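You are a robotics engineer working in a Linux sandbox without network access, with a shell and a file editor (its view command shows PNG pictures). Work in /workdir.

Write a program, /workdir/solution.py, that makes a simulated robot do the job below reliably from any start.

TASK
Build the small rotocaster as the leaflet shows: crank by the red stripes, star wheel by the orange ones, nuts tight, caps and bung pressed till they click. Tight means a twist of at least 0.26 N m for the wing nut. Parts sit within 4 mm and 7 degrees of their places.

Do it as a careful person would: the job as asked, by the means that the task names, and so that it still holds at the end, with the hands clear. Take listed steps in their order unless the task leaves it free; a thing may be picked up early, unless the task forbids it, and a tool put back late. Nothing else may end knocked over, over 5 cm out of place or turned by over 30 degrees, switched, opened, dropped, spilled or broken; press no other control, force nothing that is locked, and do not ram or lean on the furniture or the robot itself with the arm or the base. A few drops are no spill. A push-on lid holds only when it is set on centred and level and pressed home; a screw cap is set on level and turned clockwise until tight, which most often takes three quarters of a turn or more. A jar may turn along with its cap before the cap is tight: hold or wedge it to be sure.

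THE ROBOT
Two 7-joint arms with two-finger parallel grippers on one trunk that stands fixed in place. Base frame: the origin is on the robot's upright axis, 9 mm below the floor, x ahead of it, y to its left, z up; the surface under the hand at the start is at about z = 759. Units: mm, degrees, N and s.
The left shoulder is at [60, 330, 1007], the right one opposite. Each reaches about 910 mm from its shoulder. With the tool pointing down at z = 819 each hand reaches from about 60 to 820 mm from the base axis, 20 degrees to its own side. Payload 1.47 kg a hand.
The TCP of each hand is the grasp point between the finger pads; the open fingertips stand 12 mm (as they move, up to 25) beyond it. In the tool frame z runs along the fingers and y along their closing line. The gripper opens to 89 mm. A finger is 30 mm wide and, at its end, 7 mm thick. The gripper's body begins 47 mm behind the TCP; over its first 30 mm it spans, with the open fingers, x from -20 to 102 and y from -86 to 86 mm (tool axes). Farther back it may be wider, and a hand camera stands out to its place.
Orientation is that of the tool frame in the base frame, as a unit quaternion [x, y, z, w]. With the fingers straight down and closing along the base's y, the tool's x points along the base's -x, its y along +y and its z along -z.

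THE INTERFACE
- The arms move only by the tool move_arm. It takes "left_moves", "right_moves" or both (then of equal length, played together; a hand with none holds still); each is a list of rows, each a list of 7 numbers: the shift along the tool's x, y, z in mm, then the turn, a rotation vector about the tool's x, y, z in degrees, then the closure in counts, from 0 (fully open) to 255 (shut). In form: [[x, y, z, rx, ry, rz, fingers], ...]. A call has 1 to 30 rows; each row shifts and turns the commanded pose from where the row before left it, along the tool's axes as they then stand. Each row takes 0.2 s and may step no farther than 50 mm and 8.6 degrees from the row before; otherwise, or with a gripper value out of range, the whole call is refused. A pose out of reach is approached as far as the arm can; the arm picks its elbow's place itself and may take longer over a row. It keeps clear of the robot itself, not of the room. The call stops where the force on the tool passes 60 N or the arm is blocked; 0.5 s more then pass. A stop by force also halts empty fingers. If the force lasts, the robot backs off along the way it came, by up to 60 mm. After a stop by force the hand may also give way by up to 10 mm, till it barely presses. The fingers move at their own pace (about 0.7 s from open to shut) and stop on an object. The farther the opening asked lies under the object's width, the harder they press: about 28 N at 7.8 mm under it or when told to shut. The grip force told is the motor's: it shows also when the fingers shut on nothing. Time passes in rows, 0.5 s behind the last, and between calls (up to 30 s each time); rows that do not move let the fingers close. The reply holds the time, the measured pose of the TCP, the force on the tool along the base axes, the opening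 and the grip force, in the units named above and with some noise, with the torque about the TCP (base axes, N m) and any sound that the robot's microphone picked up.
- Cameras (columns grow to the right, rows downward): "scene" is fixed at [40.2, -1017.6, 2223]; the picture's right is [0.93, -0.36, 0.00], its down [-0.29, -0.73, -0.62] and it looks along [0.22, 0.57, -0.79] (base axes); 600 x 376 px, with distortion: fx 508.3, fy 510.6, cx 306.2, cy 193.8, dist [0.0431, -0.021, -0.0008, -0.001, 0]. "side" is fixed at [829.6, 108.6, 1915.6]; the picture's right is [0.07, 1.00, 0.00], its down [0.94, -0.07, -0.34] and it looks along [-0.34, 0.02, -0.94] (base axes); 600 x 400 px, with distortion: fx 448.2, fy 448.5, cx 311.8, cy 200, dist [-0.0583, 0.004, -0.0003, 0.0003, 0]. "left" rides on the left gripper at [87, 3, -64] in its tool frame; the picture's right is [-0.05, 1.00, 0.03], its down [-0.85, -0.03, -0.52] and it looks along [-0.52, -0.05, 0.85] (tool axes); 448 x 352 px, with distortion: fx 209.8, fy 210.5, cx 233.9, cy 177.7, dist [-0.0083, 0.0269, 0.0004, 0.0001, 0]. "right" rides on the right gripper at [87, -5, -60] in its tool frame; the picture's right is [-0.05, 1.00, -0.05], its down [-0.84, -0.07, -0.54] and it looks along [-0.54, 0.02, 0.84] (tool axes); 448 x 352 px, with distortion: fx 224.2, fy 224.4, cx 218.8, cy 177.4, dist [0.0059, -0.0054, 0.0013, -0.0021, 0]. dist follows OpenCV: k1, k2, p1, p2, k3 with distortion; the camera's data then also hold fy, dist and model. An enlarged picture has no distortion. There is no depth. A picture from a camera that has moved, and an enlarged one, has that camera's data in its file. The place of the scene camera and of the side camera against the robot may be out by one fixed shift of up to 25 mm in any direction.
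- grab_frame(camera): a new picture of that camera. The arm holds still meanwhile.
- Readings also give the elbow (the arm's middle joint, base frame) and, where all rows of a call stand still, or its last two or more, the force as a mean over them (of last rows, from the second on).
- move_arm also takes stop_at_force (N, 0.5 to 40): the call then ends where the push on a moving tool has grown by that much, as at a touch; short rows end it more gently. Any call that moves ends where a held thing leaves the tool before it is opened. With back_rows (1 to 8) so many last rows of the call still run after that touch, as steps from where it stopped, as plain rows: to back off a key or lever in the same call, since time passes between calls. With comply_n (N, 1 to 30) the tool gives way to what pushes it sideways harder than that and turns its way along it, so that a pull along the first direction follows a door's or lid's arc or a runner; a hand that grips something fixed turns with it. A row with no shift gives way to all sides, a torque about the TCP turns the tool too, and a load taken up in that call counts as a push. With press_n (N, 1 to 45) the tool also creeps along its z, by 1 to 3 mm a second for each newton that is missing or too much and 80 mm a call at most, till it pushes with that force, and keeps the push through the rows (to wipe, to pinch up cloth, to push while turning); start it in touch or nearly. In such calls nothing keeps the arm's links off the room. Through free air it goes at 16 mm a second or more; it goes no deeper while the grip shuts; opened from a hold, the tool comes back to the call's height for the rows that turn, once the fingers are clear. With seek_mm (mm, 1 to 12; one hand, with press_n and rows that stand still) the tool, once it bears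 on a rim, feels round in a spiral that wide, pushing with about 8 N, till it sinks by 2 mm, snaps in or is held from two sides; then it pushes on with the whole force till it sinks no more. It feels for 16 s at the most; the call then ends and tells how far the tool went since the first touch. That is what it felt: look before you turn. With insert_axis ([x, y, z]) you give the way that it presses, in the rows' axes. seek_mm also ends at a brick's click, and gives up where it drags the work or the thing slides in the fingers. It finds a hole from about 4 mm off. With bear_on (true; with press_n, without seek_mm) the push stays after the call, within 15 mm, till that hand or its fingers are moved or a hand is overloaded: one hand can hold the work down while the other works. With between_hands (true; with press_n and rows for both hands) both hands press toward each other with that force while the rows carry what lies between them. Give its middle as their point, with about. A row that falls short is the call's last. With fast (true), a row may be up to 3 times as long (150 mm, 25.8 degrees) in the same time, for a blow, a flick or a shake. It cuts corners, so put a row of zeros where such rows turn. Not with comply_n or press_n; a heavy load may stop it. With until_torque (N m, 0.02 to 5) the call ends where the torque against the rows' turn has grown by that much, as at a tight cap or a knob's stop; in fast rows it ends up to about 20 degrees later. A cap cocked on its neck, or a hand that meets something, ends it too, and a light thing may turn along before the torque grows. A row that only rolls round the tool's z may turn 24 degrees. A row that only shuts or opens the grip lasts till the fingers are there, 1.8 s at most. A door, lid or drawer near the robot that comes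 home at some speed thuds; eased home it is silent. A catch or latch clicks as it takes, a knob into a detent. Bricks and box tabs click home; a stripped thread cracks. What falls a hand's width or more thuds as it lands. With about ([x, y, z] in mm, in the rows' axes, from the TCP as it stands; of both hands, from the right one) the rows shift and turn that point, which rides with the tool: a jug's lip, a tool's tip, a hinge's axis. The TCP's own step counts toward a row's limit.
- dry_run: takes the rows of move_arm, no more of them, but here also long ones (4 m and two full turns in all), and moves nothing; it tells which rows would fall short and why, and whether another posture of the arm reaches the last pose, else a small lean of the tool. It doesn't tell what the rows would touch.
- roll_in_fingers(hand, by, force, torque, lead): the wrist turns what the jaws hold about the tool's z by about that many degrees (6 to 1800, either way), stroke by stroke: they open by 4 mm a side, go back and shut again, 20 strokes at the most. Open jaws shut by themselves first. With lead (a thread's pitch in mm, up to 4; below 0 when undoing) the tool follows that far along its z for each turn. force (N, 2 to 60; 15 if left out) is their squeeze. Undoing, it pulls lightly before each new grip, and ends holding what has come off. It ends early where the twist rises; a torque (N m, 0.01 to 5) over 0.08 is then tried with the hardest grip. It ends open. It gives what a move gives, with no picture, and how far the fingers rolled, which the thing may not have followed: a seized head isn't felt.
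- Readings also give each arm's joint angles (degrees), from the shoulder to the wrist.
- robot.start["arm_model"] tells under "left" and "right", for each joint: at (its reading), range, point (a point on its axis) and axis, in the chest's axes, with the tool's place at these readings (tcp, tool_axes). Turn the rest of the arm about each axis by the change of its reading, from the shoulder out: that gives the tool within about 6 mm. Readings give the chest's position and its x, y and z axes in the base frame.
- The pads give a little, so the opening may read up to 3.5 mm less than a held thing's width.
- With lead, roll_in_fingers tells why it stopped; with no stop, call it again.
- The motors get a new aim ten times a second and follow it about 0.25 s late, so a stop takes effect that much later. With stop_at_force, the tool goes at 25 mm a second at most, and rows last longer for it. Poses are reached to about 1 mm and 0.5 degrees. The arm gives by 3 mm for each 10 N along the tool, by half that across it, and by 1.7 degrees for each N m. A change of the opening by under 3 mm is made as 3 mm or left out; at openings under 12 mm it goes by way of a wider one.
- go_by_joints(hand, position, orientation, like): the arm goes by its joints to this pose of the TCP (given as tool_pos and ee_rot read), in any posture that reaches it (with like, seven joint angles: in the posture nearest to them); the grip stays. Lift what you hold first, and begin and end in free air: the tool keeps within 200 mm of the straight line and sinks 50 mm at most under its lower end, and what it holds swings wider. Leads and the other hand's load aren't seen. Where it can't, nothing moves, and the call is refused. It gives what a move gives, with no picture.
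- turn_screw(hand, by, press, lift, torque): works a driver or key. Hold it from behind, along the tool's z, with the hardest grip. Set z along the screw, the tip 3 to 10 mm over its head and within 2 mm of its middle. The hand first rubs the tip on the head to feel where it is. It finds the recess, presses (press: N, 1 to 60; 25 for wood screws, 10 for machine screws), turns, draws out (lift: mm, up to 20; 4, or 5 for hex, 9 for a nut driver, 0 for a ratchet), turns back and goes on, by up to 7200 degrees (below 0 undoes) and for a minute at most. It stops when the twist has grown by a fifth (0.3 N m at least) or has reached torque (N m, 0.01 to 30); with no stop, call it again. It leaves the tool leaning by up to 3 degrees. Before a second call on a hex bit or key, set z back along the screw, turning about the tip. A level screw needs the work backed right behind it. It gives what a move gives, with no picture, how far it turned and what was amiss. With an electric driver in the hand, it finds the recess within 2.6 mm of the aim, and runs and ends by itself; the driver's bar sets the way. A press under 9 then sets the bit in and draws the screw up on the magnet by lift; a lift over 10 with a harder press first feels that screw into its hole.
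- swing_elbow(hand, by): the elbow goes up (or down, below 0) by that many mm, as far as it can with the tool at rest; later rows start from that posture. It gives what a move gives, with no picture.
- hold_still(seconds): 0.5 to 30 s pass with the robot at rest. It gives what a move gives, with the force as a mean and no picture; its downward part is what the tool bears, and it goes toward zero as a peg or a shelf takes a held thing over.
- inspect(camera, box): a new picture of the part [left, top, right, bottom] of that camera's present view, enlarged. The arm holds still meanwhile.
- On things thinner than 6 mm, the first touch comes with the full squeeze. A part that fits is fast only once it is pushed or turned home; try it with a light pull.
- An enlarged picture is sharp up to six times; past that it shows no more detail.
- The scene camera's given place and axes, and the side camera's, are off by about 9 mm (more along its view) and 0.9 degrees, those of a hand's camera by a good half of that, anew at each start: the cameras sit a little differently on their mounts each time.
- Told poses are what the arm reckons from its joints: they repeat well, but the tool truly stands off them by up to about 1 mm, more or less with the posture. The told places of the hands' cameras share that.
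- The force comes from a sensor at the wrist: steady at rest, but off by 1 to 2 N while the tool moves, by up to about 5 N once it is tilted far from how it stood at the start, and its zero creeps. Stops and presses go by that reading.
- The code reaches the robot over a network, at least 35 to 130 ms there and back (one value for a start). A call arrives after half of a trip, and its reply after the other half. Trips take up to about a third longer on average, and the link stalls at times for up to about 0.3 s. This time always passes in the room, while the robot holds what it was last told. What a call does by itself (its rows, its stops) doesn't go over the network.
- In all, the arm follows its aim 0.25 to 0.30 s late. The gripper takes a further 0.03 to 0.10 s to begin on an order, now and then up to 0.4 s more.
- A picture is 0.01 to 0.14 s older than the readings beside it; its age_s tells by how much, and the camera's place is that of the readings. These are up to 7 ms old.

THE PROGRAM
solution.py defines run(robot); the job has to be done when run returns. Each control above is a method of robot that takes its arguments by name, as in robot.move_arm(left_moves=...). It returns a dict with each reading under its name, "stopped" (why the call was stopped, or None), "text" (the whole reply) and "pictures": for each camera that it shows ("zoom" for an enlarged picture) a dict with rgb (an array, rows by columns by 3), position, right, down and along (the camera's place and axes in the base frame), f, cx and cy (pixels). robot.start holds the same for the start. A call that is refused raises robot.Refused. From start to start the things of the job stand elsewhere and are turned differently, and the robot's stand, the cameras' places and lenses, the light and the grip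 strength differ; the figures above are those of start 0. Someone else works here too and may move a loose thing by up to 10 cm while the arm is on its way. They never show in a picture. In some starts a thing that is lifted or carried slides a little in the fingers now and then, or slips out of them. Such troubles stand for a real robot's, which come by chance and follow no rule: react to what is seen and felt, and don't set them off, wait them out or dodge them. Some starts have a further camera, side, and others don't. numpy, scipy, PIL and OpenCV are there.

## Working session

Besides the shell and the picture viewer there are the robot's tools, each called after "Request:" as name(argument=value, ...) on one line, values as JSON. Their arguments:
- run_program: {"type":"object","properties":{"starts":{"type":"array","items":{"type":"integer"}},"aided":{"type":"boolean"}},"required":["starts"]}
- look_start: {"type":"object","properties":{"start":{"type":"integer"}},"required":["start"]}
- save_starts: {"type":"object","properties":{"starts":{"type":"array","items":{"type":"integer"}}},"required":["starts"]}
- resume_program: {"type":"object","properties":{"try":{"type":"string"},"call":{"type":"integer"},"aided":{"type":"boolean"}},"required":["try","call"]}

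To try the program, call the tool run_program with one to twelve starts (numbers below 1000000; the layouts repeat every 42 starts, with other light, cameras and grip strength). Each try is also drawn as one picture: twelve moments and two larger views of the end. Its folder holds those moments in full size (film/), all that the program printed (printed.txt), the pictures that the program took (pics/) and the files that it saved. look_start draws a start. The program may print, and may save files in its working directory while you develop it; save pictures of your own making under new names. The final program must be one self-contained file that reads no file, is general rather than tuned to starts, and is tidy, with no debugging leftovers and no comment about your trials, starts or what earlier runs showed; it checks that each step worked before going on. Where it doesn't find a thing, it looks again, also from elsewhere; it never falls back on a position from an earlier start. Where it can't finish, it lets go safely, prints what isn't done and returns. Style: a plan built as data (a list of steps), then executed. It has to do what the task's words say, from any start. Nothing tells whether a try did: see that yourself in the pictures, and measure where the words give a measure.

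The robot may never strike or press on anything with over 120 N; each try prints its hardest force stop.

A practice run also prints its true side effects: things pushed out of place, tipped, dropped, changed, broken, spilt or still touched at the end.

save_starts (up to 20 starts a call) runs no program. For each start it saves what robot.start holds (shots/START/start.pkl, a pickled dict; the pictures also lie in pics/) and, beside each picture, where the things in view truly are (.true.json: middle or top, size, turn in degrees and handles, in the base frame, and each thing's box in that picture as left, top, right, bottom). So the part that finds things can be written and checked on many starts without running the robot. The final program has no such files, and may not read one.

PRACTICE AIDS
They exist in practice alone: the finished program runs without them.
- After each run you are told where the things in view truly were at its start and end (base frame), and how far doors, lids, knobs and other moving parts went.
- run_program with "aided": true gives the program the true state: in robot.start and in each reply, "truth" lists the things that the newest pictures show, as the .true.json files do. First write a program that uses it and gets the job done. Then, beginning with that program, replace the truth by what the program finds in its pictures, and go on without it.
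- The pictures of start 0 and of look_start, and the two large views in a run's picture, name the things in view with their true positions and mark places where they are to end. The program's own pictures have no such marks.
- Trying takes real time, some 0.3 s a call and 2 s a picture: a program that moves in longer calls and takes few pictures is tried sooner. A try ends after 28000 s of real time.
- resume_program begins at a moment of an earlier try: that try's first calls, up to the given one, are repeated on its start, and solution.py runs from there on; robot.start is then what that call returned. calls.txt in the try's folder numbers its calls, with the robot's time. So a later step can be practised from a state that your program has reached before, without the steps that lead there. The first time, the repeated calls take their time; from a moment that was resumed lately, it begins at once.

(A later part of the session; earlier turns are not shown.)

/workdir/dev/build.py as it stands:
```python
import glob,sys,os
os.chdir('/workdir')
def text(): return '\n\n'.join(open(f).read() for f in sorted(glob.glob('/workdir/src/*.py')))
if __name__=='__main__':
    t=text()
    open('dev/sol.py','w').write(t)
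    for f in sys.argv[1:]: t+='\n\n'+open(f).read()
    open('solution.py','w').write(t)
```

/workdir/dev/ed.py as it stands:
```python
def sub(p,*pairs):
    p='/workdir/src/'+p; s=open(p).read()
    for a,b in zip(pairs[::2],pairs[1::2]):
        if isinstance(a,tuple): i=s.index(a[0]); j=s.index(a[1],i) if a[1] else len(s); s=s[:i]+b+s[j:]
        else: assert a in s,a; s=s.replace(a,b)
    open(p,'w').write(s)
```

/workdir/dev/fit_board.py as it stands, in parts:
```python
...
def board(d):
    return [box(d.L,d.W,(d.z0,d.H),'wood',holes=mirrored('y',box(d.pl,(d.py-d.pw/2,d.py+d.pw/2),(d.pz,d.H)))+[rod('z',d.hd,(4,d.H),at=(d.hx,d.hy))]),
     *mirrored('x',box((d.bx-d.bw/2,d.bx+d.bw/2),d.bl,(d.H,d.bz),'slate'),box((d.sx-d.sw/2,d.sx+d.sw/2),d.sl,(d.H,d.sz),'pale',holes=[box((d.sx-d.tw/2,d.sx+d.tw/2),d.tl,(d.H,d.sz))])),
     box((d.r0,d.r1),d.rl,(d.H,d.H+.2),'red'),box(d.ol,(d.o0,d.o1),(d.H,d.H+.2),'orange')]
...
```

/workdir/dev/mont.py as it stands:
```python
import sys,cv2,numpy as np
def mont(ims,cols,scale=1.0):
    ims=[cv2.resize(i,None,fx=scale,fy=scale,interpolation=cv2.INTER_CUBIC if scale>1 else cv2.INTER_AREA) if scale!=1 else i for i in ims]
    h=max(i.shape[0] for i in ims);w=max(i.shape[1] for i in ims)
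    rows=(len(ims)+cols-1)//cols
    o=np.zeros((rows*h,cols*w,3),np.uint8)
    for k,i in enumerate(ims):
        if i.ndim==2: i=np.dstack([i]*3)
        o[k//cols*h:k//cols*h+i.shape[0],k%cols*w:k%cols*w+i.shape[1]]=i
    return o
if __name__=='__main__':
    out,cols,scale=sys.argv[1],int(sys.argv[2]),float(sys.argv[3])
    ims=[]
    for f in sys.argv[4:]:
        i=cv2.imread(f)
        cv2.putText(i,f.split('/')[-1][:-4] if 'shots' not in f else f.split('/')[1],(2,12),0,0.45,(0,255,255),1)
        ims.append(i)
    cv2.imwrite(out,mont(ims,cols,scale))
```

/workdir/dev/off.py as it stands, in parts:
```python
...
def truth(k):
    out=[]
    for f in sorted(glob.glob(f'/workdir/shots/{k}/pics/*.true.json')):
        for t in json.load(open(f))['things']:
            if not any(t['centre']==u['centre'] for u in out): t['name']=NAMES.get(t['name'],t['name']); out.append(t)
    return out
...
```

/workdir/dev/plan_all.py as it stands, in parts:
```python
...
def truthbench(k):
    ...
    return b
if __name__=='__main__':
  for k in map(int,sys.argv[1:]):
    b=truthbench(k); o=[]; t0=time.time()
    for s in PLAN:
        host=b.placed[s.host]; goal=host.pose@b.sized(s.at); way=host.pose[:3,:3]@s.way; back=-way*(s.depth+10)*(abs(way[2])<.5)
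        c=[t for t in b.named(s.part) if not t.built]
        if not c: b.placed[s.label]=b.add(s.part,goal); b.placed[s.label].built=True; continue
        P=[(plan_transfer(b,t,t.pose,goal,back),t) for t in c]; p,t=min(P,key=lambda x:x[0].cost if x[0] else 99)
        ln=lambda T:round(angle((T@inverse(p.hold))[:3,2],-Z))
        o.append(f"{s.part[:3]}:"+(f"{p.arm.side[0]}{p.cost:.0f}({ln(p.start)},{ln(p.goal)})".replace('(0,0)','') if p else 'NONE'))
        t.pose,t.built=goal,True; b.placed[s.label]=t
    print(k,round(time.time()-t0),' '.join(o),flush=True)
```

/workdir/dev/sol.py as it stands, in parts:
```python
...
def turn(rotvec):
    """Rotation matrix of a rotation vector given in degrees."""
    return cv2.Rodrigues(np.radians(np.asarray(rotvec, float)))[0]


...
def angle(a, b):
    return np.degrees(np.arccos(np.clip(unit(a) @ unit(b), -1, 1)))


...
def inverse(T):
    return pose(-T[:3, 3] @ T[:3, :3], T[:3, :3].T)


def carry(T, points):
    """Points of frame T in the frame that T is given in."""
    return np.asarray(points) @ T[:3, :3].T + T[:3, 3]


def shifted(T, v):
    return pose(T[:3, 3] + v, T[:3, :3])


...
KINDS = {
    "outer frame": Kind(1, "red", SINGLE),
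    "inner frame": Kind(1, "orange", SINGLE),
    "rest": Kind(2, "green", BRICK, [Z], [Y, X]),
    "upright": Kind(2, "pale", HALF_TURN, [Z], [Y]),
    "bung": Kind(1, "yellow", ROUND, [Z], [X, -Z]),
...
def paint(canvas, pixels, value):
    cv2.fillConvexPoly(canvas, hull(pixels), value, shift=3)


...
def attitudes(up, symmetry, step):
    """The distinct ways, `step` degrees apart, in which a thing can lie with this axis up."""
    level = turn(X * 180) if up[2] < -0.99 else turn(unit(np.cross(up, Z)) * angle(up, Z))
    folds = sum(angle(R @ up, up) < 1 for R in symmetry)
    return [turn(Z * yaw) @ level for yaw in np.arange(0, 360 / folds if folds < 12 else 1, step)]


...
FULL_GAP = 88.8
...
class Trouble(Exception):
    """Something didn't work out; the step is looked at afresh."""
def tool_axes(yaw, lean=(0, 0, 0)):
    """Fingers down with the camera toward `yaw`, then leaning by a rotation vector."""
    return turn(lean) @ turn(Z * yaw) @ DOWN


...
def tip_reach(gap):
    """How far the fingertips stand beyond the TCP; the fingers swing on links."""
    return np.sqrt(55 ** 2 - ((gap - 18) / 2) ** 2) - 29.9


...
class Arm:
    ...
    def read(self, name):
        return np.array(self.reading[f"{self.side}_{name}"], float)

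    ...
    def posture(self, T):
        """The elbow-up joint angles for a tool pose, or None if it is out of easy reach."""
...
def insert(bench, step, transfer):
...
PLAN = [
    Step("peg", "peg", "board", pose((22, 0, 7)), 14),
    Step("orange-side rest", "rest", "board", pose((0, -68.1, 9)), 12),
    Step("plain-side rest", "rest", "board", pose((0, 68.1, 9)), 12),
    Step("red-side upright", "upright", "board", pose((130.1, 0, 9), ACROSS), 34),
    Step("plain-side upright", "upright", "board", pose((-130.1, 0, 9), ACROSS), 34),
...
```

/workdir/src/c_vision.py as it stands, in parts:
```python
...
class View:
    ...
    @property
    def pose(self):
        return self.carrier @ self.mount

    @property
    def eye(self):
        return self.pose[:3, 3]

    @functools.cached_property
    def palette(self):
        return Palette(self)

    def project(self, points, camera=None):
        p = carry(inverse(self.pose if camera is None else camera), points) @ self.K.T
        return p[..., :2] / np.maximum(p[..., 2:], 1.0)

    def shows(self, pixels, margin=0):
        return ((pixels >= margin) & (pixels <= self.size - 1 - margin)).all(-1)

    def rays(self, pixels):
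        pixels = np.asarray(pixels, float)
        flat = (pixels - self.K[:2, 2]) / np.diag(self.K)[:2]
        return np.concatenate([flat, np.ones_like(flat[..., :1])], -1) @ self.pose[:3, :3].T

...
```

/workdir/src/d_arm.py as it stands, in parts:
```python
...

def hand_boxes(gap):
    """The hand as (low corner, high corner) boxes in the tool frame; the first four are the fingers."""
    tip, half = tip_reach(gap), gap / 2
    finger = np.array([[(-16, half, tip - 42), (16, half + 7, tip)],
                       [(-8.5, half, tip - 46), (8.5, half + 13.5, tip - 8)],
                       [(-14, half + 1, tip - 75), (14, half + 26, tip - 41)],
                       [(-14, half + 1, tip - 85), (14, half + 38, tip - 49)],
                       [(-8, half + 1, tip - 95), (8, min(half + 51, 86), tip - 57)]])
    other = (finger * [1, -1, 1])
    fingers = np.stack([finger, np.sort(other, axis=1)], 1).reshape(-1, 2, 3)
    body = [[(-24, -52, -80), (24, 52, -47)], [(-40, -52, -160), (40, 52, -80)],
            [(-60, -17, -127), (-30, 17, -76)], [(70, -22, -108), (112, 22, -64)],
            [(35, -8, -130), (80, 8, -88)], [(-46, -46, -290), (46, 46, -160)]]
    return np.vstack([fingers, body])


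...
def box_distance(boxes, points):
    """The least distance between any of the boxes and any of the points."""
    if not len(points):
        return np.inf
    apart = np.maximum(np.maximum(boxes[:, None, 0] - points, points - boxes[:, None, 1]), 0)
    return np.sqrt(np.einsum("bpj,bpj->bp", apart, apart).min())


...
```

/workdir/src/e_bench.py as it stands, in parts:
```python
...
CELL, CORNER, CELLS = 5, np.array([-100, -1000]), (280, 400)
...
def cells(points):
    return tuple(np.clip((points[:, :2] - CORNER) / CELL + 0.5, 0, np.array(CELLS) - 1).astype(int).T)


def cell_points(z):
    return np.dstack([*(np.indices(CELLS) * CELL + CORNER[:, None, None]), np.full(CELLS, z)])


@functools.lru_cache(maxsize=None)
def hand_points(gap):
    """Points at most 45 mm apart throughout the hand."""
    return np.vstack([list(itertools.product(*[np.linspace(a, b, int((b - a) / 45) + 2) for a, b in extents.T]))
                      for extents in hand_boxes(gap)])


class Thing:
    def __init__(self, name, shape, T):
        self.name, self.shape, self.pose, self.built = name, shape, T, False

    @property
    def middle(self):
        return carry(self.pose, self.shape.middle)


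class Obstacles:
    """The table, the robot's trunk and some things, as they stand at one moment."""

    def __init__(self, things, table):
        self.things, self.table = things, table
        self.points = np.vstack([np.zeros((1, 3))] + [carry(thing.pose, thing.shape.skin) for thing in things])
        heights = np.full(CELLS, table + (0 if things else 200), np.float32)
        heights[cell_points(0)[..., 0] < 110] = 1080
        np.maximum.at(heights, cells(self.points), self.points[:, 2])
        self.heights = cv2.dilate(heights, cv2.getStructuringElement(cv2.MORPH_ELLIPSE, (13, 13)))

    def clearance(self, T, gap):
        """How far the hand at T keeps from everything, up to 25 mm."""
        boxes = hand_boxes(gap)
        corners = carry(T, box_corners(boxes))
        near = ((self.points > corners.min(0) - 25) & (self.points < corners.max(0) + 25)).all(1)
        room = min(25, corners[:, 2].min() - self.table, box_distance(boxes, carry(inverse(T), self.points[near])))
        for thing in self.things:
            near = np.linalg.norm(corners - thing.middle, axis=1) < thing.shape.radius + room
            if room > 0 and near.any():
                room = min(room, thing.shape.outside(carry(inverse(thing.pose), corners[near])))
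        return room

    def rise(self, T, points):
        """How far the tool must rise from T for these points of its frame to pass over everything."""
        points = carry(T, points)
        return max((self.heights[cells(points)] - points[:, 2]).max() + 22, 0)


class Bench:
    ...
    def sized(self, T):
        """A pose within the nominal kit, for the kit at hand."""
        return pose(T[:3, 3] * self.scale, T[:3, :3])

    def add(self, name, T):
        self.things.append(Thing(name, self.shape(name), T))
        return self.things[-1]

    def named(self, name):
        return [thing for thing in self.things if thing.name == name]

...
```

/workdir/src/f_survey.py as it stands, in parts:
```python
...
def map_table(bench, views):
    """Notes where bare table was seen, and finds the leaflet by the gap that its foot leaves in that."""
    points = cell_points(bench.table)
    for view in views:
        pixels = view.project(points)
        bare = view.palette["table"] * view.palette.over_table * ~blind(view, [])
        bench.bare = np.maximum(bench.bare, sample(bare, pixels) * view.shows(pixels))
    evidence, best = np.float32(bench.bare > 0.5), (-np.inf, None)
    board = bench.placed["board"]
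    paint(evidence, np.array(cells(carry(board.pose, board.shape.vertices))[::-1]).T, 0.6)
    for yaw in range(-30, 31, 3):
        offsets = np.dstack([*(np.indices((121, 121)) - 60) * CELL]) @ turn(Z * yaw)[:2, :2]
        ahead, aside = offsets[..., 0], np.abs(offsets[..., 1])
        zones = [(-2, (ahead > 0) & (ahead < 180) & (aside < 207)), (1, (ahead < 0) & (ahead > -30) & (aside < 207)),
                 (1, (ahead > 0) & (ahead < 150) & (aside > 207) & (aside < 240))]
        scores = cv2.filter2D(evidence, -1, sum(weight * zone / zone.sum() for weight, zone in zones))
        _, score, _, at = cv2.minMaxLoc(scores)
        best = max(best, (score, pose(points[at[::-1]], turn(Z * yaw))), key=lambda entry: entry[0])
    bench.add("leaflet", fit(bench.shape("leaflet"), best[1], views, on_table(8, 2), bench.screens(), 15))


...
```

View /workdir/start0/pics/000_side.png

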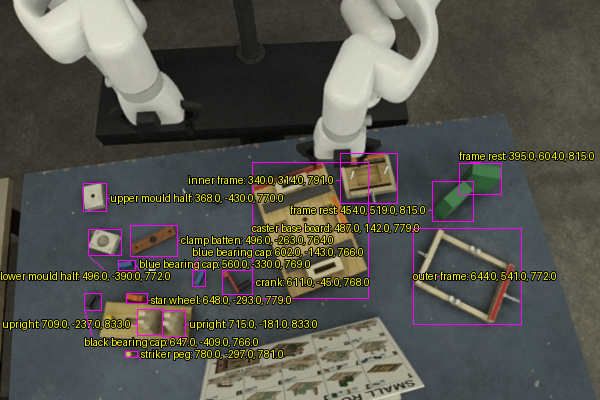

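```bash
cd /workdir && python3 dev/build.py && cd dev && (python3 plan_all.py 0 1 2 3 4 5 6 7 8 9 > /tmp/a.txt & python3 plan_all.py 10 11 12 13 14 15 16 17 18 19 > /tmp/b.txt; wait; cat /tmp/a.txt /tmp/b.txt); python3 - <<'E'
from off import *
for k in range(20):
    tr=truth(k); b=tr[0]
    print(k,b['centre'][:2],b['yaw'],[(t['name'][:6],round(t['tilt'])) for t in tr if t['tilt']>3])
E
```

```text
0 14 peg:r1(8,8) res:l0 res:l0 upr:r0 upr:r5(22,22) out:l0 inn:NONE blu:r2 blu:NONE bla:NONE cra:l1 sta:r4(8,8) low:r4 upp:r0 bat:r2 bun:r2
1 7 peg:l0 res:l0 res:l0 upr:r0(8,8) upr:r1(15,15) out:l0 inn:l3 blu:r20(37,52) bla:r1 bla:r26(45,45) cra:l0 sta:r2 low:r3 upp:r0 bat:r2 bun:r2
2 11 peg:r0 res:l0 res:l1 upr:r1(8,8) upr:r1(15,15) out:l1(8,8) inn:l8 blu:NONE blu:r20(37,53) bla:r1 cra:l13(38,38) sta:r28(52,38) low:r4 upp:r0 bat:r2 bun:r6(15,15)
3 14 peg:r0 res:l0 res:r1(15,15) upr:r0 upr:r0 out:l0 inn:NONE blu:r2 bla:r23(52,38) bla:l24(52,38) cra:r1 sta:r3(8,8) low:r4 upp:r3(8,8) bat:r2 bun:r2
4 11 peg:r3(22,22) res:l0 res:l0 upr:r0(8,8) upr:r13(38,38) out:l5(23,23) inn:l8 blu:r21(38,52) blu:NONE bla:NONE cra:r1 sta:r8(30,30) low:l8(22,22) upp:l1(8,8) bat:l2 bun:r5(15,15)
5 10 peg:r0 res:l0 res:l0 upr:r0 upr:r4(22,22) out:l3 inn:l8 blu:r21(30,60) blu:NONE bla:r26(45,45) cra:r8(15,15) sta:r3 low:r4 upp:r0 bat:l2 bun:r2
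6 9 peg:r0 res:l0 res:l0 upr:r0 upr:r0 out:l0 inn:l3 blu:r20(38,52) bla:l23(60,30) bla:NONE cra:r1 sta:r3 low:r5 upp:r0 bat:l2 bun:r2
7 11 peg:l0 res:l0 res:l1(8,8) upr:l2(15,15) upr:r0 out:l0 inn:l8 blu:NONE blu:r21(30,60) bla:r25(52,38) cra:r19(45,45) sta:r4(8,8) low:l4 upp:l0 bat:l2 bun:r8(15,15)
8 12 peg:r2(8,8) res:l0 res:l1(8,8) upr:r0 upr:r0 out:l14(38,38) inn:l8 blu:r21(37,52) blu:NONE bla:NONE cra:r1 sta:r4 low:r4 upp:r1 bat:l2 bun:r2
9 10 peg:r3(8,8) res:l0 res:l0 upr:r0 upr:r2(8,8) out:l0 inn:l3 blu:r20(37,52) blu:NONE bla:NONE cra:r1 sta:r3(8,8) low:r3 upp:l0 bat:l2 bun:r3
10 12 peg:r0 res:l0 res:l0 upr:r12(38,38) upr:r2(15,15) out:l0 inn:r8 blu:NONE bla:r23(45,45) bla:l22(52,38) cra:r6(22,22) sta:r4(8,8) low:r4 upp:l0 bat:r2 bun:r4(8,8)
11 15 peg:r1(8,8) res:l0 res:l0 upr:r0 upr:r0(8,8) out:l1 inn:l3 blu:r20(30,60) blu:NONE bla:NONE cra:r0 sta:NONE low:r3 upp:l0 bat:l2 bun:r2
12 9 peg:l0 res:r3(22,22) res:l0 upr:r0 upr:r0 out:NONE inn:l3 blu:NONE bla:r1 bla:r21(52,38) cra:r4(15,15) sta:r3(8,8) low:r4 upp:r0 bat:r2 bun:r2
13 9 peg:r0(8,8) res:l0(8,8) res:l0 upr:r5(22,22) upr:r0(8,8) out:l0 inn:l3 blu:r10(30,30) bla:NONE bla:r26(45,45) cra:NONE sta:r8(30,30) low:r7(15,15) upp:r2(15,15) bat:l2 bun:r5(8,8)
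14 10 peg:r1(8,8) res:l0 res:l1(8,8) upr:r0 upr:r0 out:l0 inn:l4 blu:r21(38,52) bla:r23(52,38) bla:NONE cra:r1 sta:r3 low:l5 upp:r0 bat:r2 bun:r2
15 11 peg:l0 res:l0 res:l0 upr:r0 upr:r2(15,15) out:l1(8,8) inn:r3 blu:l20(30,60) bla:l21(52,38) bla:NONE cra:r0 sta:r3 low:r3 upp:r0 bat:l2 bun:r3
16 8 peg:r0 res:l0 res:l1(8,8) upr:r3(15,15) upr:r0 out:l0 inn:l3 blu:NONE bla:r1 bla:r5(8,8) cra:l2(8,8) sta:r3 low:r3 upp:l0 bat:r2 bun:r2
17 10 peg:r0 res:l1(15,15) res:l1 upr:r4(15,15) upr:r0(8,8) out:l0 inn:r4 blu:NONE blu:NONE bla:r21(52,38) cra:r5(15,15) sta:r3 low:r4 upp:r0 bat:r2 bun:r5(8,8)
18 7 peg:r0 res:l0 res:l0 upr:r0(8,8) upr:r0(8,8) out:l0 inn:r3 blu:r20(30,60) blu:l20(38,52) bla:r1 cra:r0 sta:r2 low:r3 upp:r0 bat:l2 bun:r3
19 10 peg:r0 res:l0 res:l0 upr:r0 upr:r0 out:l3(8,8) inn:l3 blu:r20(37,52) blu:l20(37,52) bla:NONE cra:r1 sta:r3 low:r4 upp:l2(15,15) bat:l2 bun:r2
0 [487.0, 142.0] -163.0 [('blue c', 90), ('black ', 90)]
1 [493.0, 49.0] -176.0 [('black ', 90), ('blue c', 90)]
2 [466.0, 22.0] 92.0 [('star w', 90), ('blue c', 90), ('blue c', 90)]
3 [459.0, 39.0] -7.0 [('black ', 90), ('black ', 90)]
4 [530.0, 176.0] -177.0 [('blue c', 90), ('blue c', 90), ('black ', 90)]
5 [527.0, 69.0] -103.0 [('blue c', 90), ('blue c', 90), ('black ', 90)]
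6 [427.0, 23.0] 143.0 [('black ', 90), ('black ', 90), ('blue c', 90)]
7 [583.0, 183.0] 11.0 [('blue c', 90), ('blue c', 90), ('black ', 90)]
8 [577.0, -51.0] -87.0 [('blue c', 90), ('blue c', 90), ('black ', 90)]
9 [404.0, 158.0] -174.0 [('blue c', 90), ('blue c', 90), ('black ', 90)]
10 [505.0, 72.0] 27.0 [('black ', 90), ('black ', 90), ('blue c', 90)]
11 [496.0, 43.0] 168.0 [('blue c', 90), ('blue c', 90), ('black ', 90)]
12 [543.0, -115.0] 53.0 [('black ', 90), ('blue c', 90)]
13 [621.0, 60.0] 95.0 [('black ', 90), ('black ', 90)]
14 [545.0, -109.0] -85.0 [('black ', 90), ('black ', 90), ('blue c', 90)]
15 [539.0, -41.0] -173.0 [('black ', 90), ('black ', 90), ('blue c', 90)]
16 [494.0, 109.0] -2.0 [('blue c', 90)]
17 [603.0, -72.0] -5.0 [('blue c', 90), ('blue c', 90), ('black ', 90)]
18 [534.0, -38.0] -91.0 [('blue c', 90), ('blue c', 90)]
19 [490.0, 44.0] -82.0 [('blue c', 90), ('blue c', 90), ('black ', 90)]
```

```bash
cd /workdir && cat > src/g_planning.py <<'E'
# ---------------------------------------------------------------------------
# Choosing the arm and the grip
# ---------------------------------------------------------------------------

# A point between the pads, the closing line, the width there, how far the fingertips may go past
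# the point, and how much worse this grip is than the best.
Grip = collections.namedtuple("Grip", "point axis width deepest cost", defaults=(0,))
CAP_GRIPS = [Grip((0, 0, 11), X, 38.6, 8), Grip((0, 0, 14), Y, 14.2, 5.5, 1)]
MOULD_GRIPS = [Grip((0, 0, 16), Y, 53.8, 11), Grip((0, 0, 16), X, 69.8, 11, 1)]
GRIPS = {
    "peg": [Grip((0, 0, 38), Y, 14, 14)],
    "rest": [Grip((0, 0, 102), Y, 36, 20), Grip((0, 0, 100), X, 80, 20, 4)],
    "upright": [Grip((0, 0, 125), Y, 15, 20), Grip((0, 0, 134), X, 28, 8, 2)],
    "outer frame": [grip for a, b in itertools.product((1, -1), repeat=2) for grip in (
        Grip((106.5 * a, 38 * b, 17), X, 14.2, 14), Grip((36 * a, 78.1 * b, 8), Y, 14, 5.5, 3))],
    "inner frame": [Grip((x, y, 17), Y, 12.1, 14) for x in (-27, 27) for y in (-52.15, 52.15)],
    "blue cap": CAP_GRIPS, "black cap": CAP_GRIPS,
    "crank": [Grip((35, -52, 0), Y, 17.8, 5.5), Grip((7.8, 0, 0), X, 15.6, 5.5, 2)],
    "star wheel": [Grip((0, 0, 17), X, 42.4, 36), Grip((0, 0, 13), Y, 14, 14, 1)],
    "lower mould": MOULD_GRIPS, "upper mould": MOULD_GRIPS,
    "batten": [Grip((0, 0, 5.5), Y, 32, 3.5), Grip((28, 0, 5.5), Y, 32, 3.5, 3)],
    "wing nut": [Grip((0, 0, 16), Y, 3.2, 3.5)],
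    "bung": [Grip((0, 0, 18), Y, 18, 8)],
}
DEPTHS, SIDE_SHIFTS = (36, 20, 14, 11, 8, 5.5, 3.5, 1.5), (0, -6, 6, -11, 11)
MOST_LEAN, MOST_COST, RELAY_COST = 62, 45, 12

# hold is the part's pose in the tool frame; start and goal are its poses before and after.
Transfer = collections.namedtuple("Transfer", "cost arm hold width start goal")


def alike(thing, T):
    """All poses in which the thing looks as it does at T."""
    middle = thing.shape.middle
    return [T @ pose(middle - R @ middle, R) for R in KINDS[thing.name].symmetry]


def lean_cost(T):
    """Leaning is bad, the more so with the camera low; pads that slope can't be trusted."""
    camera, slope, along = np.moveaxis(T[..., 2, :3], -1, 0)
    lean = np.degrees(np.arccos(np.clip(-along, -1, 1)))
    cost = (lean / 18) ** 2 + 4 * np.minimum(camera, 0) ** 2 + 40 * slope ** 2
    return np.where(lean < MOST_LEAN, cost, np.inf)


def reach_cost(arm, T, rise):
    """How awkward T and the way down to it are for the arm."""
    slack = np.inf
    for P in (T, shifted(T, Z * rise)):
        joints = arm.posture(P)
        if joints is None:
            return np.inf
        slack = min(slack, arm.slack(joints))
    return max(20 - slack, 0) * 0.2


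def room_cost(obstacles, T, width, back=0 * Z):
    """How tight it is for the hand at T, shut and a little open, coming from above and then from `back`."""
    room = obstacles.clearance(T, width)
    for offset in (0 * Z, back + 12 * Z, back + 35 * Z, back + 80 * Z) + (back,) * bool(back.any()):
        if room > 1.2:
            room = min(room, obstacles.clearance(shifted(T, offset), min(width + 6, FULL_GAP)))
    return max(4 - room, 0) if room > 1.2 else np.inf


def easiest(bench, poses, gap, *touched):
    """The arm, and that one of the tool poses, which it reaches best without touching other things."""
    obstacles, best = bench.obstacles(*touched), (np.inf, None, None)
    for T, arm in itertools.product(sorted(poses, key=lean_cost), bench.arms):
        cost = lean_cost(T) + (arm is not bench.active)
        if cost < best[0]:
            cost += reach_cost(arm, T, obstacles.rise(T, hand_points(0)))
        if cost < best[0]:
            best = min(best, (cost + room_cost(obstacles, T, gap), arm, T), key=lambda entry: entry[0])
    if best[1] is None:
        raise Trouble("neither hand can get there")
    return best[1:]


def seats(bench, grip, R):
    """(cost, tool pose within the part) for each way to seat the pads at a grip; the best comes first."""
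    point, reach = np.array(grip.point) * bench.scale, tip_reach(grip.width * bench.scale)
    return sorted(((0.15 * abs(aside) + 3 * np.log(grip.deepest / depth + 1) - 2,
                    pose(point + R @ [aside, 0, depth * bench.scale - reach], R))
                   for depth in DEPTHS if depth <= grip.deepest for aside in SIDE_SHIFTS), key=lambda seat: seat[0])


def orientations(grip):
    """The ways in which the tool may point at a grip, as rotations within the part."""
    for side, tilt in itertools.product((1, -1), np.arange(0, 360, 7.5)):
        y, z = side * grip.axis, turn(grip.axis * tilt) @ -Z
        yield np.column_stack([np.cross(y, z), y, z])


def reachable_ends(arm, obstacles, thing, poses, G, worst):
    """(cost, pose) for those of the part's poses at which the arm can hold it by G; the best comes first."""
    points = np.vstack([hand_points(40), carry(inverse(G), thing.shape.vertices)])
    ends = [(cost + reach_cost(arm, T @ G, max(obstacles.rise(T @ G, points), 50)), T)
            for cost, T in zip(lean_cost(poses @ G), poses) if cost < worst]
    return sorted((end for end in ends if end[0] < worst), key=lambda end: end[0])


def roomiest(obstacles, ends, G, width, back, worst):
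    best = (np.inf, None)
    for cost, T in ends[:12]:
        if cost < min(best[0] - 0.3, worst):
            best = min(best, (cost + room_cost(obstacles, T @ G, width, back), T), key=lambda end: end[0])
    return best


def plan_transfer(bench, thing, starts, goals, back, worst):
    """The best way to bring the thing with one grip from one of the starts to one of the goals, or None."""
    obstacles, itself = bench.obstacles(thing), Obstacles([Thing(thing.name, thing.shape, np.eye(4))], -1e3)
    ends = [np.array([U for T in poses for U in alike(thing, T)]) for poses in (starts, goals)]
    order, worst, best = np.argsort([len(poses) for poses in ends]), min(worst, MOST_COST), None
    options = [(grip.cost + sum(lean_cost(poses @ pose(R=R)).min() for poses in ends), grip, R)
               for grip in GRIPS[thing.name] if grip.width * bench.scale < FULL_GAP - 2 for R in orientations(grip)]
    for (least, grip, R), arm in itertools.product(sorted(options, key=lambda option: option[0]), bench.arms):
        if least >= worst:
            break
        width, ways, reachable = grip.width * bench.scale, seats(bench, grip, R), {}
        for i in order:
            if all(reachable.values()):
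                reachable[i] = reachable_ends(arm, obstacles, thing, ends[i], ways[0][1], worst)
        for seat_cost, G in ways if all(reachable.values()) else ():
            total, chosen = grip.cost + seat_cost, {}
            if total + reachable[0][0][0] + reachable[1][0][0] < worst and itself.clearance(G, width + 3) > 1:
                for i in order:
                    cost, chosen[i] = roomiest(obstacles, reachable[i], G, width, back * i, worst - total)
                    total += cost
                if total < worst:
                    worst, best = total - 0.3, Transfer(total, arm, inverse(G), width, chosen[0], chosen[1])
    return best


def free_spots(bench, thing):
    """Roomy places on the table: a handy one for each arm, and two that both may reach."""
    free = np.uint8(bench.bare > 0.5)
    for other in bench.things:
        if other is not thing:
            paint(free, footprint(other), 0)
    room = cv2.distanceTransform(free, cv2.DIST_L2, 5) * CELL - 0.9 * thing.shape.radius
    points = cell_points(bench.table)
    stretch = [np.abs(np.linalg.norm((points - arm.shoulder)[..., :2], axis=-1) - 450) for arm in bench.arms]
    spots, taken = [], room < 5
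    for awkward in (np.maximum(*stretch),) * 2 + tuple(stretch):
        worth = np.minimum(room, 70) - np.maximum(awkward - 60, 0) / 3 - np.linalg.norm(points - thing.middle, axis=-1) / 30
        if not taken.all():
            spots.append(points[~taken][worth[~taken].argmax()])
            taken = taken | (np.linalg.norm(points - spots[-1], axis=-1) < 60)
    return spots


def lying(thing, spots, up):
    """Poses in which the thing can be set down at the spots with this axis up."""
    shape = thing.shape
    return [pose(spot - R @ shape.middle * [1, 1, 0] - Z * (shape.vertices @ R[2]).min(), R)
            for spot in spots for R in attitudes(up, KINDS[thing.name].symmetry, 45)]


def route_cost(route):
    return sum(transfer.cost + RELAY_COST for transfer in route) - RELAY_COST


def plan_route(bench, thing, goals, back, legs, worst=np.inf):
    """Up to so many transfers that bring the thing to a goal, setting it down in between; [] if there are none."""
    direct = plan_transfer(bench, thing, [thing.pose], goals, back, worst)
    best, worst = ([direct], direct.cost) if direct else ([], worst)
    kind = KINDS[thing.name]
    for up in kind.ups + kind.odd_ups * (legs > 2) if legs > 1 and worst > RELAY_COST + 3 else ():
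        stops = lying(thing, free_spots(bench, thing), up)
        last = stops and plan_transfer(bench, thing, stops, goals, back, worst - RELAY_COST)
        if last:
            obstacles, G = bench.obstacles(thing), inverse(last.hold)
            stops = np.array([U for T in stops for U in alike(thing, T)])
            stops = [(cost + room_cost(obstacles, T @ G, last.width), T)
                     for cost, T in reachable_ends(last.arm, obstacles, thing, stops, G, np.inf)]
            stops = [T for cost, T in stops if cost < min(cost for cost, _ in stops) + 4]
            first = plan_route(bench, thing, stops, 0 * Z, legs - 1, worst - RELAY_COST - last.cost)
            if first:
                best, worst = first + [last], route_cost(first + [last])
    return best
E
python3 - <<'E'
import sys; sys.path.insert(0,'dev')
from ed import sub
sub('e_bench.py',
 '''        self.name, self.shape, self.pose, self.built = name, shape, T, False
''','''        self.name, self.shape, self.pose, self.host = name, shape, T, None
''',
 '''        return carry(self.pose, self.shape.middle)

''','''        return carry(self.pose, self.shape.middle)

    @property
    def corners(self):
        return carry(self.pose, self.shape.vertices)


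def footprint(thing):
    return np.array(cells(thing.corners)[::-1]).T

''')
sub('f_survey.py','''    board = bench.placed["board"]
    paint(evidence, np.array(cells(carry(board.pose, board.shape.vertices))[::-1]).T, 0.6)
''','''    paint(evidence, footprint(bench.placed["board"]), 0.6)
''')
s=open('dev/plan_all.py').read()
i=s.index("if __name__")
s=s[:i]+'''if __name__=='__main__':
  for k in map(int,sys.argv[1:]):
    b=truthbench(k); o=[]; t0=time.time()
    for s in PLAN:
        host=b.placed[s.host]; goal=host.pose@b.sized(s.at); way=host.pose[:3,:3]@s.way; back=-way*(s.depth+10)*(abs(way[2])<.5)
        c=[t for t in b.named(s.part) if not t.host]
        if s.finish=='screw':
            o.append('N%.0f'%min(np.linalg.norm((goal[:3,3]-a.shoulder)[:2]) for a in b.arms)+'!'*all(a.posture(pose(goal[:3,3]+Z*70,tool_axes(0))) is None for a in b.arms))
        if not c: b.placed[s.label]=b.add(s.part,goal); b.placed[s.label].host=host; continue
        t1=time.time()
        for legs in (2,3):
            P=[(plan_route(b,t,[goal],back,legs),t) for t in c]; r,t=min(P,key=lambda x:route_cost(x[0]) if x[0] else 999)
            if r: break
        d=lambda p:f"{p.arm.side[0]}{p.cost:.0f}({ln(p,p.start)},{ln(p,p.goal)})".replace('(0,0)','')
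        ln=lambda p,T:round(angle((T@inverse(p.hold))[:3,2],-Z))
        if not r or route_cost(r)>7: o.append(f"{s.part[:3]}:"+('>'.join(map(d,r)) or 'NONE')+f'[{time.time()-t1:.0f}s]')
        t.pose,t.host=goal,host; b.placed[s.label]=t
    print(k,round(time.time()-t0),' '.join(o),flush=True)
'''
open('dev/plan_all.py','w').write(s)
E
python3 dev/build.py && cd dev && (timeout 560 python3 plan_all.py 0 1 2 3 4 5 6 7 8 9 > /tmp/a.txt & timeout 560 python3 plan_all.py 10 11 12 13 14 15 16 17 18 19 > /tmp/b.txt; wait; cat /tmp/a.txt /tmp/b.txt)
```

```text
0 69 blu:NONE[49s] bla:r3>l22(52,38)[12s] N432 N503
1 10 blu:r20(37,52)[3s] bla:r26(45,45)[2s] N474 N560
2 44 blu:r2>l20(38,52)[26s] blu:r20(38,52)[2s] cra:l13(38,38)[0s] sta:r28(52,38)[14s] N480 N508
3 12 bla:r23(52,38)[5s] bla:l24(52,38)[2s] N535 N453
4 65 upr:r13(38,38)[0s] blu:r21(38,52)[4s] blu:NONE[47s] bla:r3>l22(52,38)[8s] sta:r8(30,30)[1s] low:l8(22,22)[1s] N449 N540
5 22 blu:r21(30,60)[4s] blu:r3>l21(38,52)[12s] bla:r26(45,45)[2s] cra:r8(15,15)[0s] N551 N524
6 36 blu:r20(38,52)[3s] bla:l23(60,30)[15s] bla:r2>l21(52,38)[14s] N426 N520
7 84 blu:NONE[74s] blu:r21(30,60)[2s] bla:r25(52,38)[2s] cra:r1>l4(15,15)[1s] N586 N502 bun:r8(15,15)[1s]
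8 32 out:l14(38,38)[0s] blu:r21(37,52)[3s] blu:r3>l21(38,52)[13s] bla:r3>l22(52,38)[11s] N568 N610
9 34 blu:r20(38,52)[6s] blu:l2>l21(60,30)[12s] bla:r2>l21(52,38)[11s] N342 N429
10 67 upr:r12(38,38)[0s] blu:NONE[40s] bla:r23(45,45)[18s] bla:l22(52,38)[3s] N542 N490
11 84 blu:r20(30,60)[18s] blu:NONE[37s] bla:r2>l21(52,38)[12s] sta:r3(7,7)>l3[15s] N473 N572
12 19 out:l2(15,15)>r0[1s] blu:r2>l25(52,38)[12s] bla:r21(52,38)[1s] N574 N485
13 81 blu:r10(30,30)[1s] bla:NONE[73s] bla:r26(45,45)[2s] cra:r1>l0[1s] sta:r8(30,30)[1s] N598 N651
14 60 blu:r21(38,52)[1s] bla:r23(52,38)[14s] bla:NONE[41s] N518 N551
15 43 blu:l20(30,60)[4s] bla:l21(52,38)[18s] bla:r2>r21(52,38)[16s] N511 N608
16 56 blu:NONE[52s] N535 N440
17 104 blu:NONE[82s] blu:r2>l20(38,52)[15s] bla:r21(52,38)[1s] N644 N559
18 22 blu:r20(30,60)[16s] blu:l20(52,38)[3s] N529 N569
```

```bash
cd /workdir/dev && cat > tmp.py <<'E'
from plan_all import *
import cProfile,pstats
for k in (0,4,7,16):
    b=truthbench(k)
    for s in PLAN[:9]:
        host=b.placed[s.host]; goal=host.pose@b.sized(s.at); c=[t for t in b.named(s.part) if not t.host]; t=c[0]
        if s is PLAN[7]: t=min(c,key=lambda t:(plan_transfer(b,t,[t.pose],[goal],0*Z,45) or [99])[0])
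        if s is PLAN[8]: break
        t.pose,t.host=goal,host; b.placed[s.label]=t
    sp=free_spots(b,t); print(k,t.middle,t.pose[:3,2],goal[:3,3],np.array(sp)[:,:2].tolist())
    for up in (Z,Y):
        for x in sp:
            a=plan_transfer(b,t,[t.pose],lying(t,[x],up),0*Z,45); c=plan_transfer(b,t,lying(t,[x],up),[goal],0*Z,45)
            print(up,x,a and (a.arm.side,round(a.cost)),c and (c.arm.side,round(c.cost)))
cProfile.run('plan_route(b,t,[goal],0*Z,2)','/tmp/p'); pstats.Stats('/tmp/p').sort_stats('cumtime').print_stats(12)
E
python3 tmp.py | cut -c1-170
```

```text
0 [ 602.   -143.    765.62] [0.42 0.91 0.  ] [603.   177.46 892.79] [[360.0, -90.0], [420.0, -80.0], [475.0, 340.0], [500.0, -110.0]]
[0. 0. 1.] [360. -90. 759.] None ('left', 2)
[0. 0. 1.] [420. -80. 759.] None ('left', 2)
[0. 0. 1.] [475. 340. 759.] None ('left', 2)
[0. 0. 1.] [ 500. -110.  759.] None ('left', 2)
[0. 1. 0.] [360. -90. 759.] ('right', 3) None
[0. 1. 0.] [420. -80. 759.] ('right', 3) None
[0. 1. 0.] [475. 340. 759.] ('left', 8) None
[0. 1. 0.] [ 500. -110.  759.] ('right', 3) None
4 [ 358.   -115.    761.91] [-0.97  0.26  0.  ] [656.48 182.63 894.7 ] [[355.0, -75.0], [320.0, -25.0], [320.0, -125.0], [505.0, -235.0]]
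[0. 0. 1.] [355. -75. 755.] None ('left', 2)
[0. 0. 1.] [320. -25. 755.] None ('left', 2)
[0. 0. 1.] [ 320. -125.  755.] None ('left', 2)
[0. 0. 1.] [ 505. -235.  755.] None ('left', 2)
[0. 1. 0.] [355. -75. 755.] ('left', 3) None
[0. 1. 0.] [320. -25. 755.] ('left', 3) None
[0. 1. 0.] [ 320. -125.  755.] ('left', 3) None
[0. 1. 0.] [ 505. -235.  755.] ('right', 3) None
7 [ 602.   -224.    749.66] [ 0.87 -0.48  0.  ] [463.18 159.71 877.64] [[350.0, 70.0], [305.0, 30.0], [475.0, 360.0], [560.0, -230.0]]
[0. 0. 1.] [350.  70. 743.] None ('left', 2)
[0. 0. 1.] [305.  30. 743.] None ('left', 2)
[0. 0. 1.] [475. 360. 743.] None ('left', 2)
[0. 0. 1.] [ 560. -230.  743.] None ('right', 2)
[0. 1. 0.] [350.  70. 743.] ('right', 3) ('left', 21)
[0. 1. 0.] [305.  30. 743.] ('right', 3) ('left', 21)
[0. 1. 0.] [475. 360. 743.] ('left', 9) ('left', 21)
[0. 1. 0.] [ 560. -230.  743.] ('right', 3) ('left', 21)Traceback (most recent call last):
  File "/workdir/dev/tmp.py", line 6, in <module>
    host=b.placed[s.host]; goal=host.pose@b.sized(s.at); c=[t for t in b.named(s.part) if not t.host]; t=c[0]
                                                                                                         ~^^^
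IndexError: list index out of range
```

```bash
cd /workdir && python3 - <<'E'
import sys; sys.path.insert(0,'dev')
from ed import sub
sub('g_planning.py',"stops = [T for cost, T in stops if","stops = [shifted(T, Z * HOP) for cost, T in stops if",
"MOST_LEAN, MOST_COST, RELAY_COST = 62, 45, 12\n","MOST_LEAN, MOST_COST, RELAY_COST = 62, 45, 12\nHOP = 6  # how far over the table a part may be let go when the fingers touch down first\n")
E
python3 dev/build.py; cd dev; cat > tmp.py <<'E'
from plan_all import *
import cProfile,pstats
for k in (0,):
    b=truthbench(k)
    for s in PLAN[:9]:
        host=b.placed[s.host]; goal=host.pose@b.sized(s.at); c=[t for t in b.named(s.part) if not t.host]; t=c[0]
        if s is PLAN[7]: t=min(c,key=lambda t:(plan_transfer(b,t,[t.pose],[goal],0*Z,45) or [99])[0])
        if s is PLAN[8]: break
        t.pose,t.host=goal,host; b.placed[s.label]=t
cProfile.run('r=plan_route(b,t,[goal],0*Z,3)','/tmp/p'); pstats.Stats('/tmp/p').sort_stats('cumtime').print_stats(22); print([p.cost for p in r])
E
python3 tmp.py | cut -c1-150 | tail -28
```

```text
   List reduced from 191 to 22 due to restriction <22>

   ncalls  tottime  percall  cumtime  percall filename:lineno(function)
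        1    0.000    0.000   49.253   49.253 {built-in method builtins.exec}
        1    0.000    0.000   49.253   49.253 <string>:1(<module>)
      4/1    0.005    0.001   49.253   49.253 /workdir/dev/sol.py:1481(plan_route)
       10    0.055    0.006   48.516    4.852 /workdir/dev/sol.py:1427(plan_transfer)
      531    0.061    0.000   28.445    0.054 /workdir/dev/sol.py:1411(reachable_ends)
    10240    0.046    0.000   27.905    0.003 /workdir/dev/sol.py:1362(reach_cost)
    17944    0.135    0.000   27.733    0.002 /workdir/dev/sol.py:848(posture)
    16434    1.421    0.000   25.794    0.002 /workdir/dev/sol.py:832(solve)
    26229    3.707    0.000   19.870    0.001 /workdir/dev/sol.py:1051(clearance)
    16875    0.111    0.000   19.183    0.001 /workdir/dev/sol.py:1373(room_cost)
     7836    0.064    0.000   19.063    0.002 /workdir/dev/sol.py:1419(roomiest)
    95447    4.551    0.000    9.639    0.000 /workdir/dev/sol.py:822(chain)
    95447    0.355    0.000    9.309    0.000 /workdir/dev/sol.py:71(twist_between)
    26229    6.017    0.000    8.118    0.000 /workdir/dev/sol.py:781(box_distance)
    95447    2.066    0.000    7.911    0.000 /workdir/dev/sol.py:31(rotvec)
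  1348675    4.764    0.000    4.764    0.000 {method 'reduce' of 'numpy.ufunc' objects}
   686651    0.665    0.000    4.263    0.000 /workdir/dev/sol.py:26(turn)
   686651    3.493    0.000    3.493    0.000 {Rodrigues}


[np.float64(2.2122816123861986), np.float64(24.941334448422243), np.float64(1.5938247796178848)]
```

```bash
cd /workdir && python3 - <<'E'
import sys; sys.path.insert(0,'dev')
from ed import sub
sub('g_planning.py',("def reachable_ends","def free_spots"),"",
("def route_cost",None),'''def route_cost(route):
    return sum(transfer.cost + RELAY_COST for transfer in route) - RELAY_COST if route else np.inf


class Planner:
    """Finds ways to move one thing while all else stands still."""

    def __init__(self, bench, thing):
        self.bench, self.thing, self.obstacles, self.known = bench, thing, bench.obstacles(thing), {}
        self.itself = Obstacles([Thing(thing.name, thing.shape, np.eye(4))], -np.inf)

    def recall(self, function, *arguments):
        key = (function, *[np.int32(a * 100 + 1e6 + 0.3).tobytes() if isinstance(a, np.ndarray) else a for a in arguments])
        if key not in self.known:
            self.known[key] = function(*arguments)
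        return self.known[key]

    def reach(self, arm, T):
        points = np.vstack([hand_points(40), Z * 25 - T[2, :3] * np.ptp(self.thing.shape.vertices[:, 2])])
        return reach_cost(arm, T, max(self.obstacles.rise(T, points), 50))

    def best_end(self, arm, poses, grasp, seat, width, back, worst):
        """(cost, pose) for that one of the part's poses at which the arm holds it best."""
        best, leans = (np.inf, None), lean_cost(poses @ grasp)
        for i in np.argsort(leans.round(2), kind="stable"):
            cost = leans[i]
            if cost < worst:
                cost += self.recall(self.reach, arm, poses[i] @ grasp)
            if cost < worst:
                cost += self.recall(room_cost, self.obstacles, poses[i] @ seat, width, back)
            if cost < worst:
                best, worst = (cost, poses[i]), cost - 1 - (len(poses) > 8) * 2
        return best

    def transfer(self, starts, goals, back, worst):
        """The best way to bring the thing with one grip from one of the starts to one of the goals, or None."""
        ends = [np.array([U for T in poses for U in alike(self.thing, T)]) for poses in (starts, goals)]
        order, worst, best = np.argsort([len(poses) for poses in ends]), min(worst, MOST_COST), None
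        options = [([lean_cost(poses @ pose(R=R)).min() for poses in ends] + [grip.cost], grip, R)
                   for grip in GRIPS[self.thing.name] for R in orientations(grip)]
        for least, grip, R in sorted(options, key=lambda option: sum(option[0])):
            width = grip.width * self.bench.scale
            ways = seats(self.bench, grip, R) if sum(least) < worst and width < FULL_GAP - 2 else []
            for (seat_cost, seat), arm in itertools.product(ways, self.bench.arms):
                costs, chosen = least + [seat_cost + 0.4 * (arm is not self.bench.active)], [None, None]
                for i in order:
                    if sum(costs) < worst and self.recall(self.itself.clearance, seat, width + 3) > 1:
                        costs[i], chosen[i] = self.best_end(
                            arm, ends[i], ways[0][1], seat, width, back * i, worst - sum(costs) + costs[i])
                if sum(costs) < worst:
                    worst, best = sum(costs) - 0.3, Transfer(sum(costs), arm, inverse(seat), width, *chosen)
        return best

    def route(self, goals, back, legs, worst=np.inf):
        """Up to so many transfers that bring the thing to a goal, by way of the table; [] if there are none."""
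        direct, kind = self.transfer([self.thing.pose], goals, back, worst), KINDS[self.thing.name]
        best, worst = ([direct], direct.cost) if direct else ([], worst)
        for up in kind.ups + kind.odd_ups * (legs > 2) if legs > 1 and worst > RELAY_COST + 3 else ():
            stops = lying(self.thing, self.recall(free_spots, self.bench, self.thing), up)
            last = stops and self.transfer(stops, goals, back, worst - RELAY_COST)
            if last:
                seat = inverse(last.hold)
                stops = [shifted(T, Z * HOP) for T in stops if self.best_end(
                    last.arm, np.array(alike(self.thing, T)), seat, seat, last.width, 0 * Z, last.cost + 3)[0] < np.inf]
                first = stops and self.route(stops, 0 * Z, legs - 1, worst - RELAY_COST - last.cost)
                if first:
                    best, worst = first + [last], route_cost(first + [last])
        return best
''')
sub('e_bench.py','''        near = ((self.points > corners.min(0) - 25) & (self.points < corners.max(0) + 25)).all(1)
        room = min(25, corners[:, 2].min() - self.table, box_distance(boxes, carry(inverse(T), self.points[near])))
''','''        room = min(corners[:, 2].min() - self.table, 12)
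        if room > 0:
            near = ((self.points > corners.min(0) - room) & (self.points < corners.max(0) + room)).all(1)
            room = min(room, box_distance(boxes, carry(inverse(T), self.points[near])))
''','up to 25 mm','up to 12 mm',
'''        heights = np.full(CELLS, table + (0 if things else 200), np.float32)
        heights[cell_points(0)[..., 0] < 110] = 1080
        np.maximum.at(heights, cells(self.points), self.points[:, 2])
        self.heights = cv2.dilate(heights, cv2.getStructuringElement(cv2.MORPH_ELLIPSE, (13, 13)))
''','''
    @functools.cached_property
    def heights(self):
        heights = np.full(CELLS, self.table + (0 if self.things else 200), np.float32)
        heights[cell_points(0)[..., 0] < 110] = 1080
        np.maximum.at(heights, cells(self.points), self.points[:, 2])
        return cv2.dilate(heights, cv2.getStructuringElement(cv2.MORPH_ELLIPSE, (13, 13)))
''')
sub('d_arm.py','def hand_boxes(gap):','@functools.lru_cache(maxsize=None)\ndef hand_boxes(gap):')
s=open('dev/plan_all.py').read().replace("plan_route(b,t,[goal],back,legs)","Planner(b,t).route([goal],back,legs)").replace("if x[0] else 999","")
open('dev/plan_all.py','w').write(s)
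E
python3 dev/build.py && cd dev && (timeout 560 python3 plan_all.py 0 1 2 3 4 5 6 7 8 9 > /tmp/a.txt & timeout 560 python3 plan_all.py 10 11 12 13 14 15 16 17 18 19 > /tmp/b.txt; wait; cat /tmp/a.txt /tmp/b.txt)
```

```text
0 19 blu:r3>l25(60,30)>l2[10s] bla:r3>l22(52,38)[4s] N432 N503
1 3 blu:r20(37,52)[1s] bla:r26(45,45)[1s] N474 N560Traceback (most recent call last):
  File "/workdir/dev/plan_all.py", line 29, in <module>
    if not r or route_cost(r)>7: o.append(f"{s.part[:3]}:"+('>'.join(map(d,r)) or 'NONE')+f'[{time.time()-t1:.0f}s]')
                                                            ~~~~~~~~^^^^^^^^^^
  File "/workdir/dev/plan_all.py", line 27, in <lambda>
    d=lambda p:f"{p.arm.side[0]}{p.cost:.0f}({ln(p,p.start)},{ln(p,p.goal)})".replace('(0,0)','')
                                              ~~^^^^^^^^^^^
  File "/workdir/dev/plan_all.py", line 28, in <lambda>
    ln=lambda p,T:round(angle((T@inverse(p.hold))[:3,2],-Z))
                               ~^~~~~~~~~~~~~~~~
ValueError: matmul: Input operand 0 does not have enough dimensions (has 0, gufunc core with signature (n?,k),(k,m?)->(n?,m?) requires 1)
Traceback (most recent call last):
  File "/workdir/dev/plan_all.py", line 29, in <module>
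    if not r or route_cost(r)>7: o.append(f"{s.part[:3]}:"+('>'.join(map(d,r)) or 'NONE')+f'[{time.time()-t1:.0f}s]')
                                                            ~~~~~~~~^^^^^^^^^^
  File "/workdir/dev/plan_all.py", line 27, in <lambda>
    d=lambda p:f"{p.arm.side[0]}{p.cost:.0f}({ln(p,p.start)},{ln(p,p.goal)})".replace('(0,0)','')
                                              ~~^^^^^^^^^^^
  File "/workdir/dev/plan_all.py", line 28, in <lambda>
    ln=lambda p,T:round(angle((T@inverse(p.hold))[:3,2],-Z))
                               ~^~~~~~~~~~~~~~~~
ValueError: matmul: Input operand 0 does not have enough dimensions (has 0, gufunc core with signature (n?,k),(k,m?)->(n?,m?) requires 1)
```

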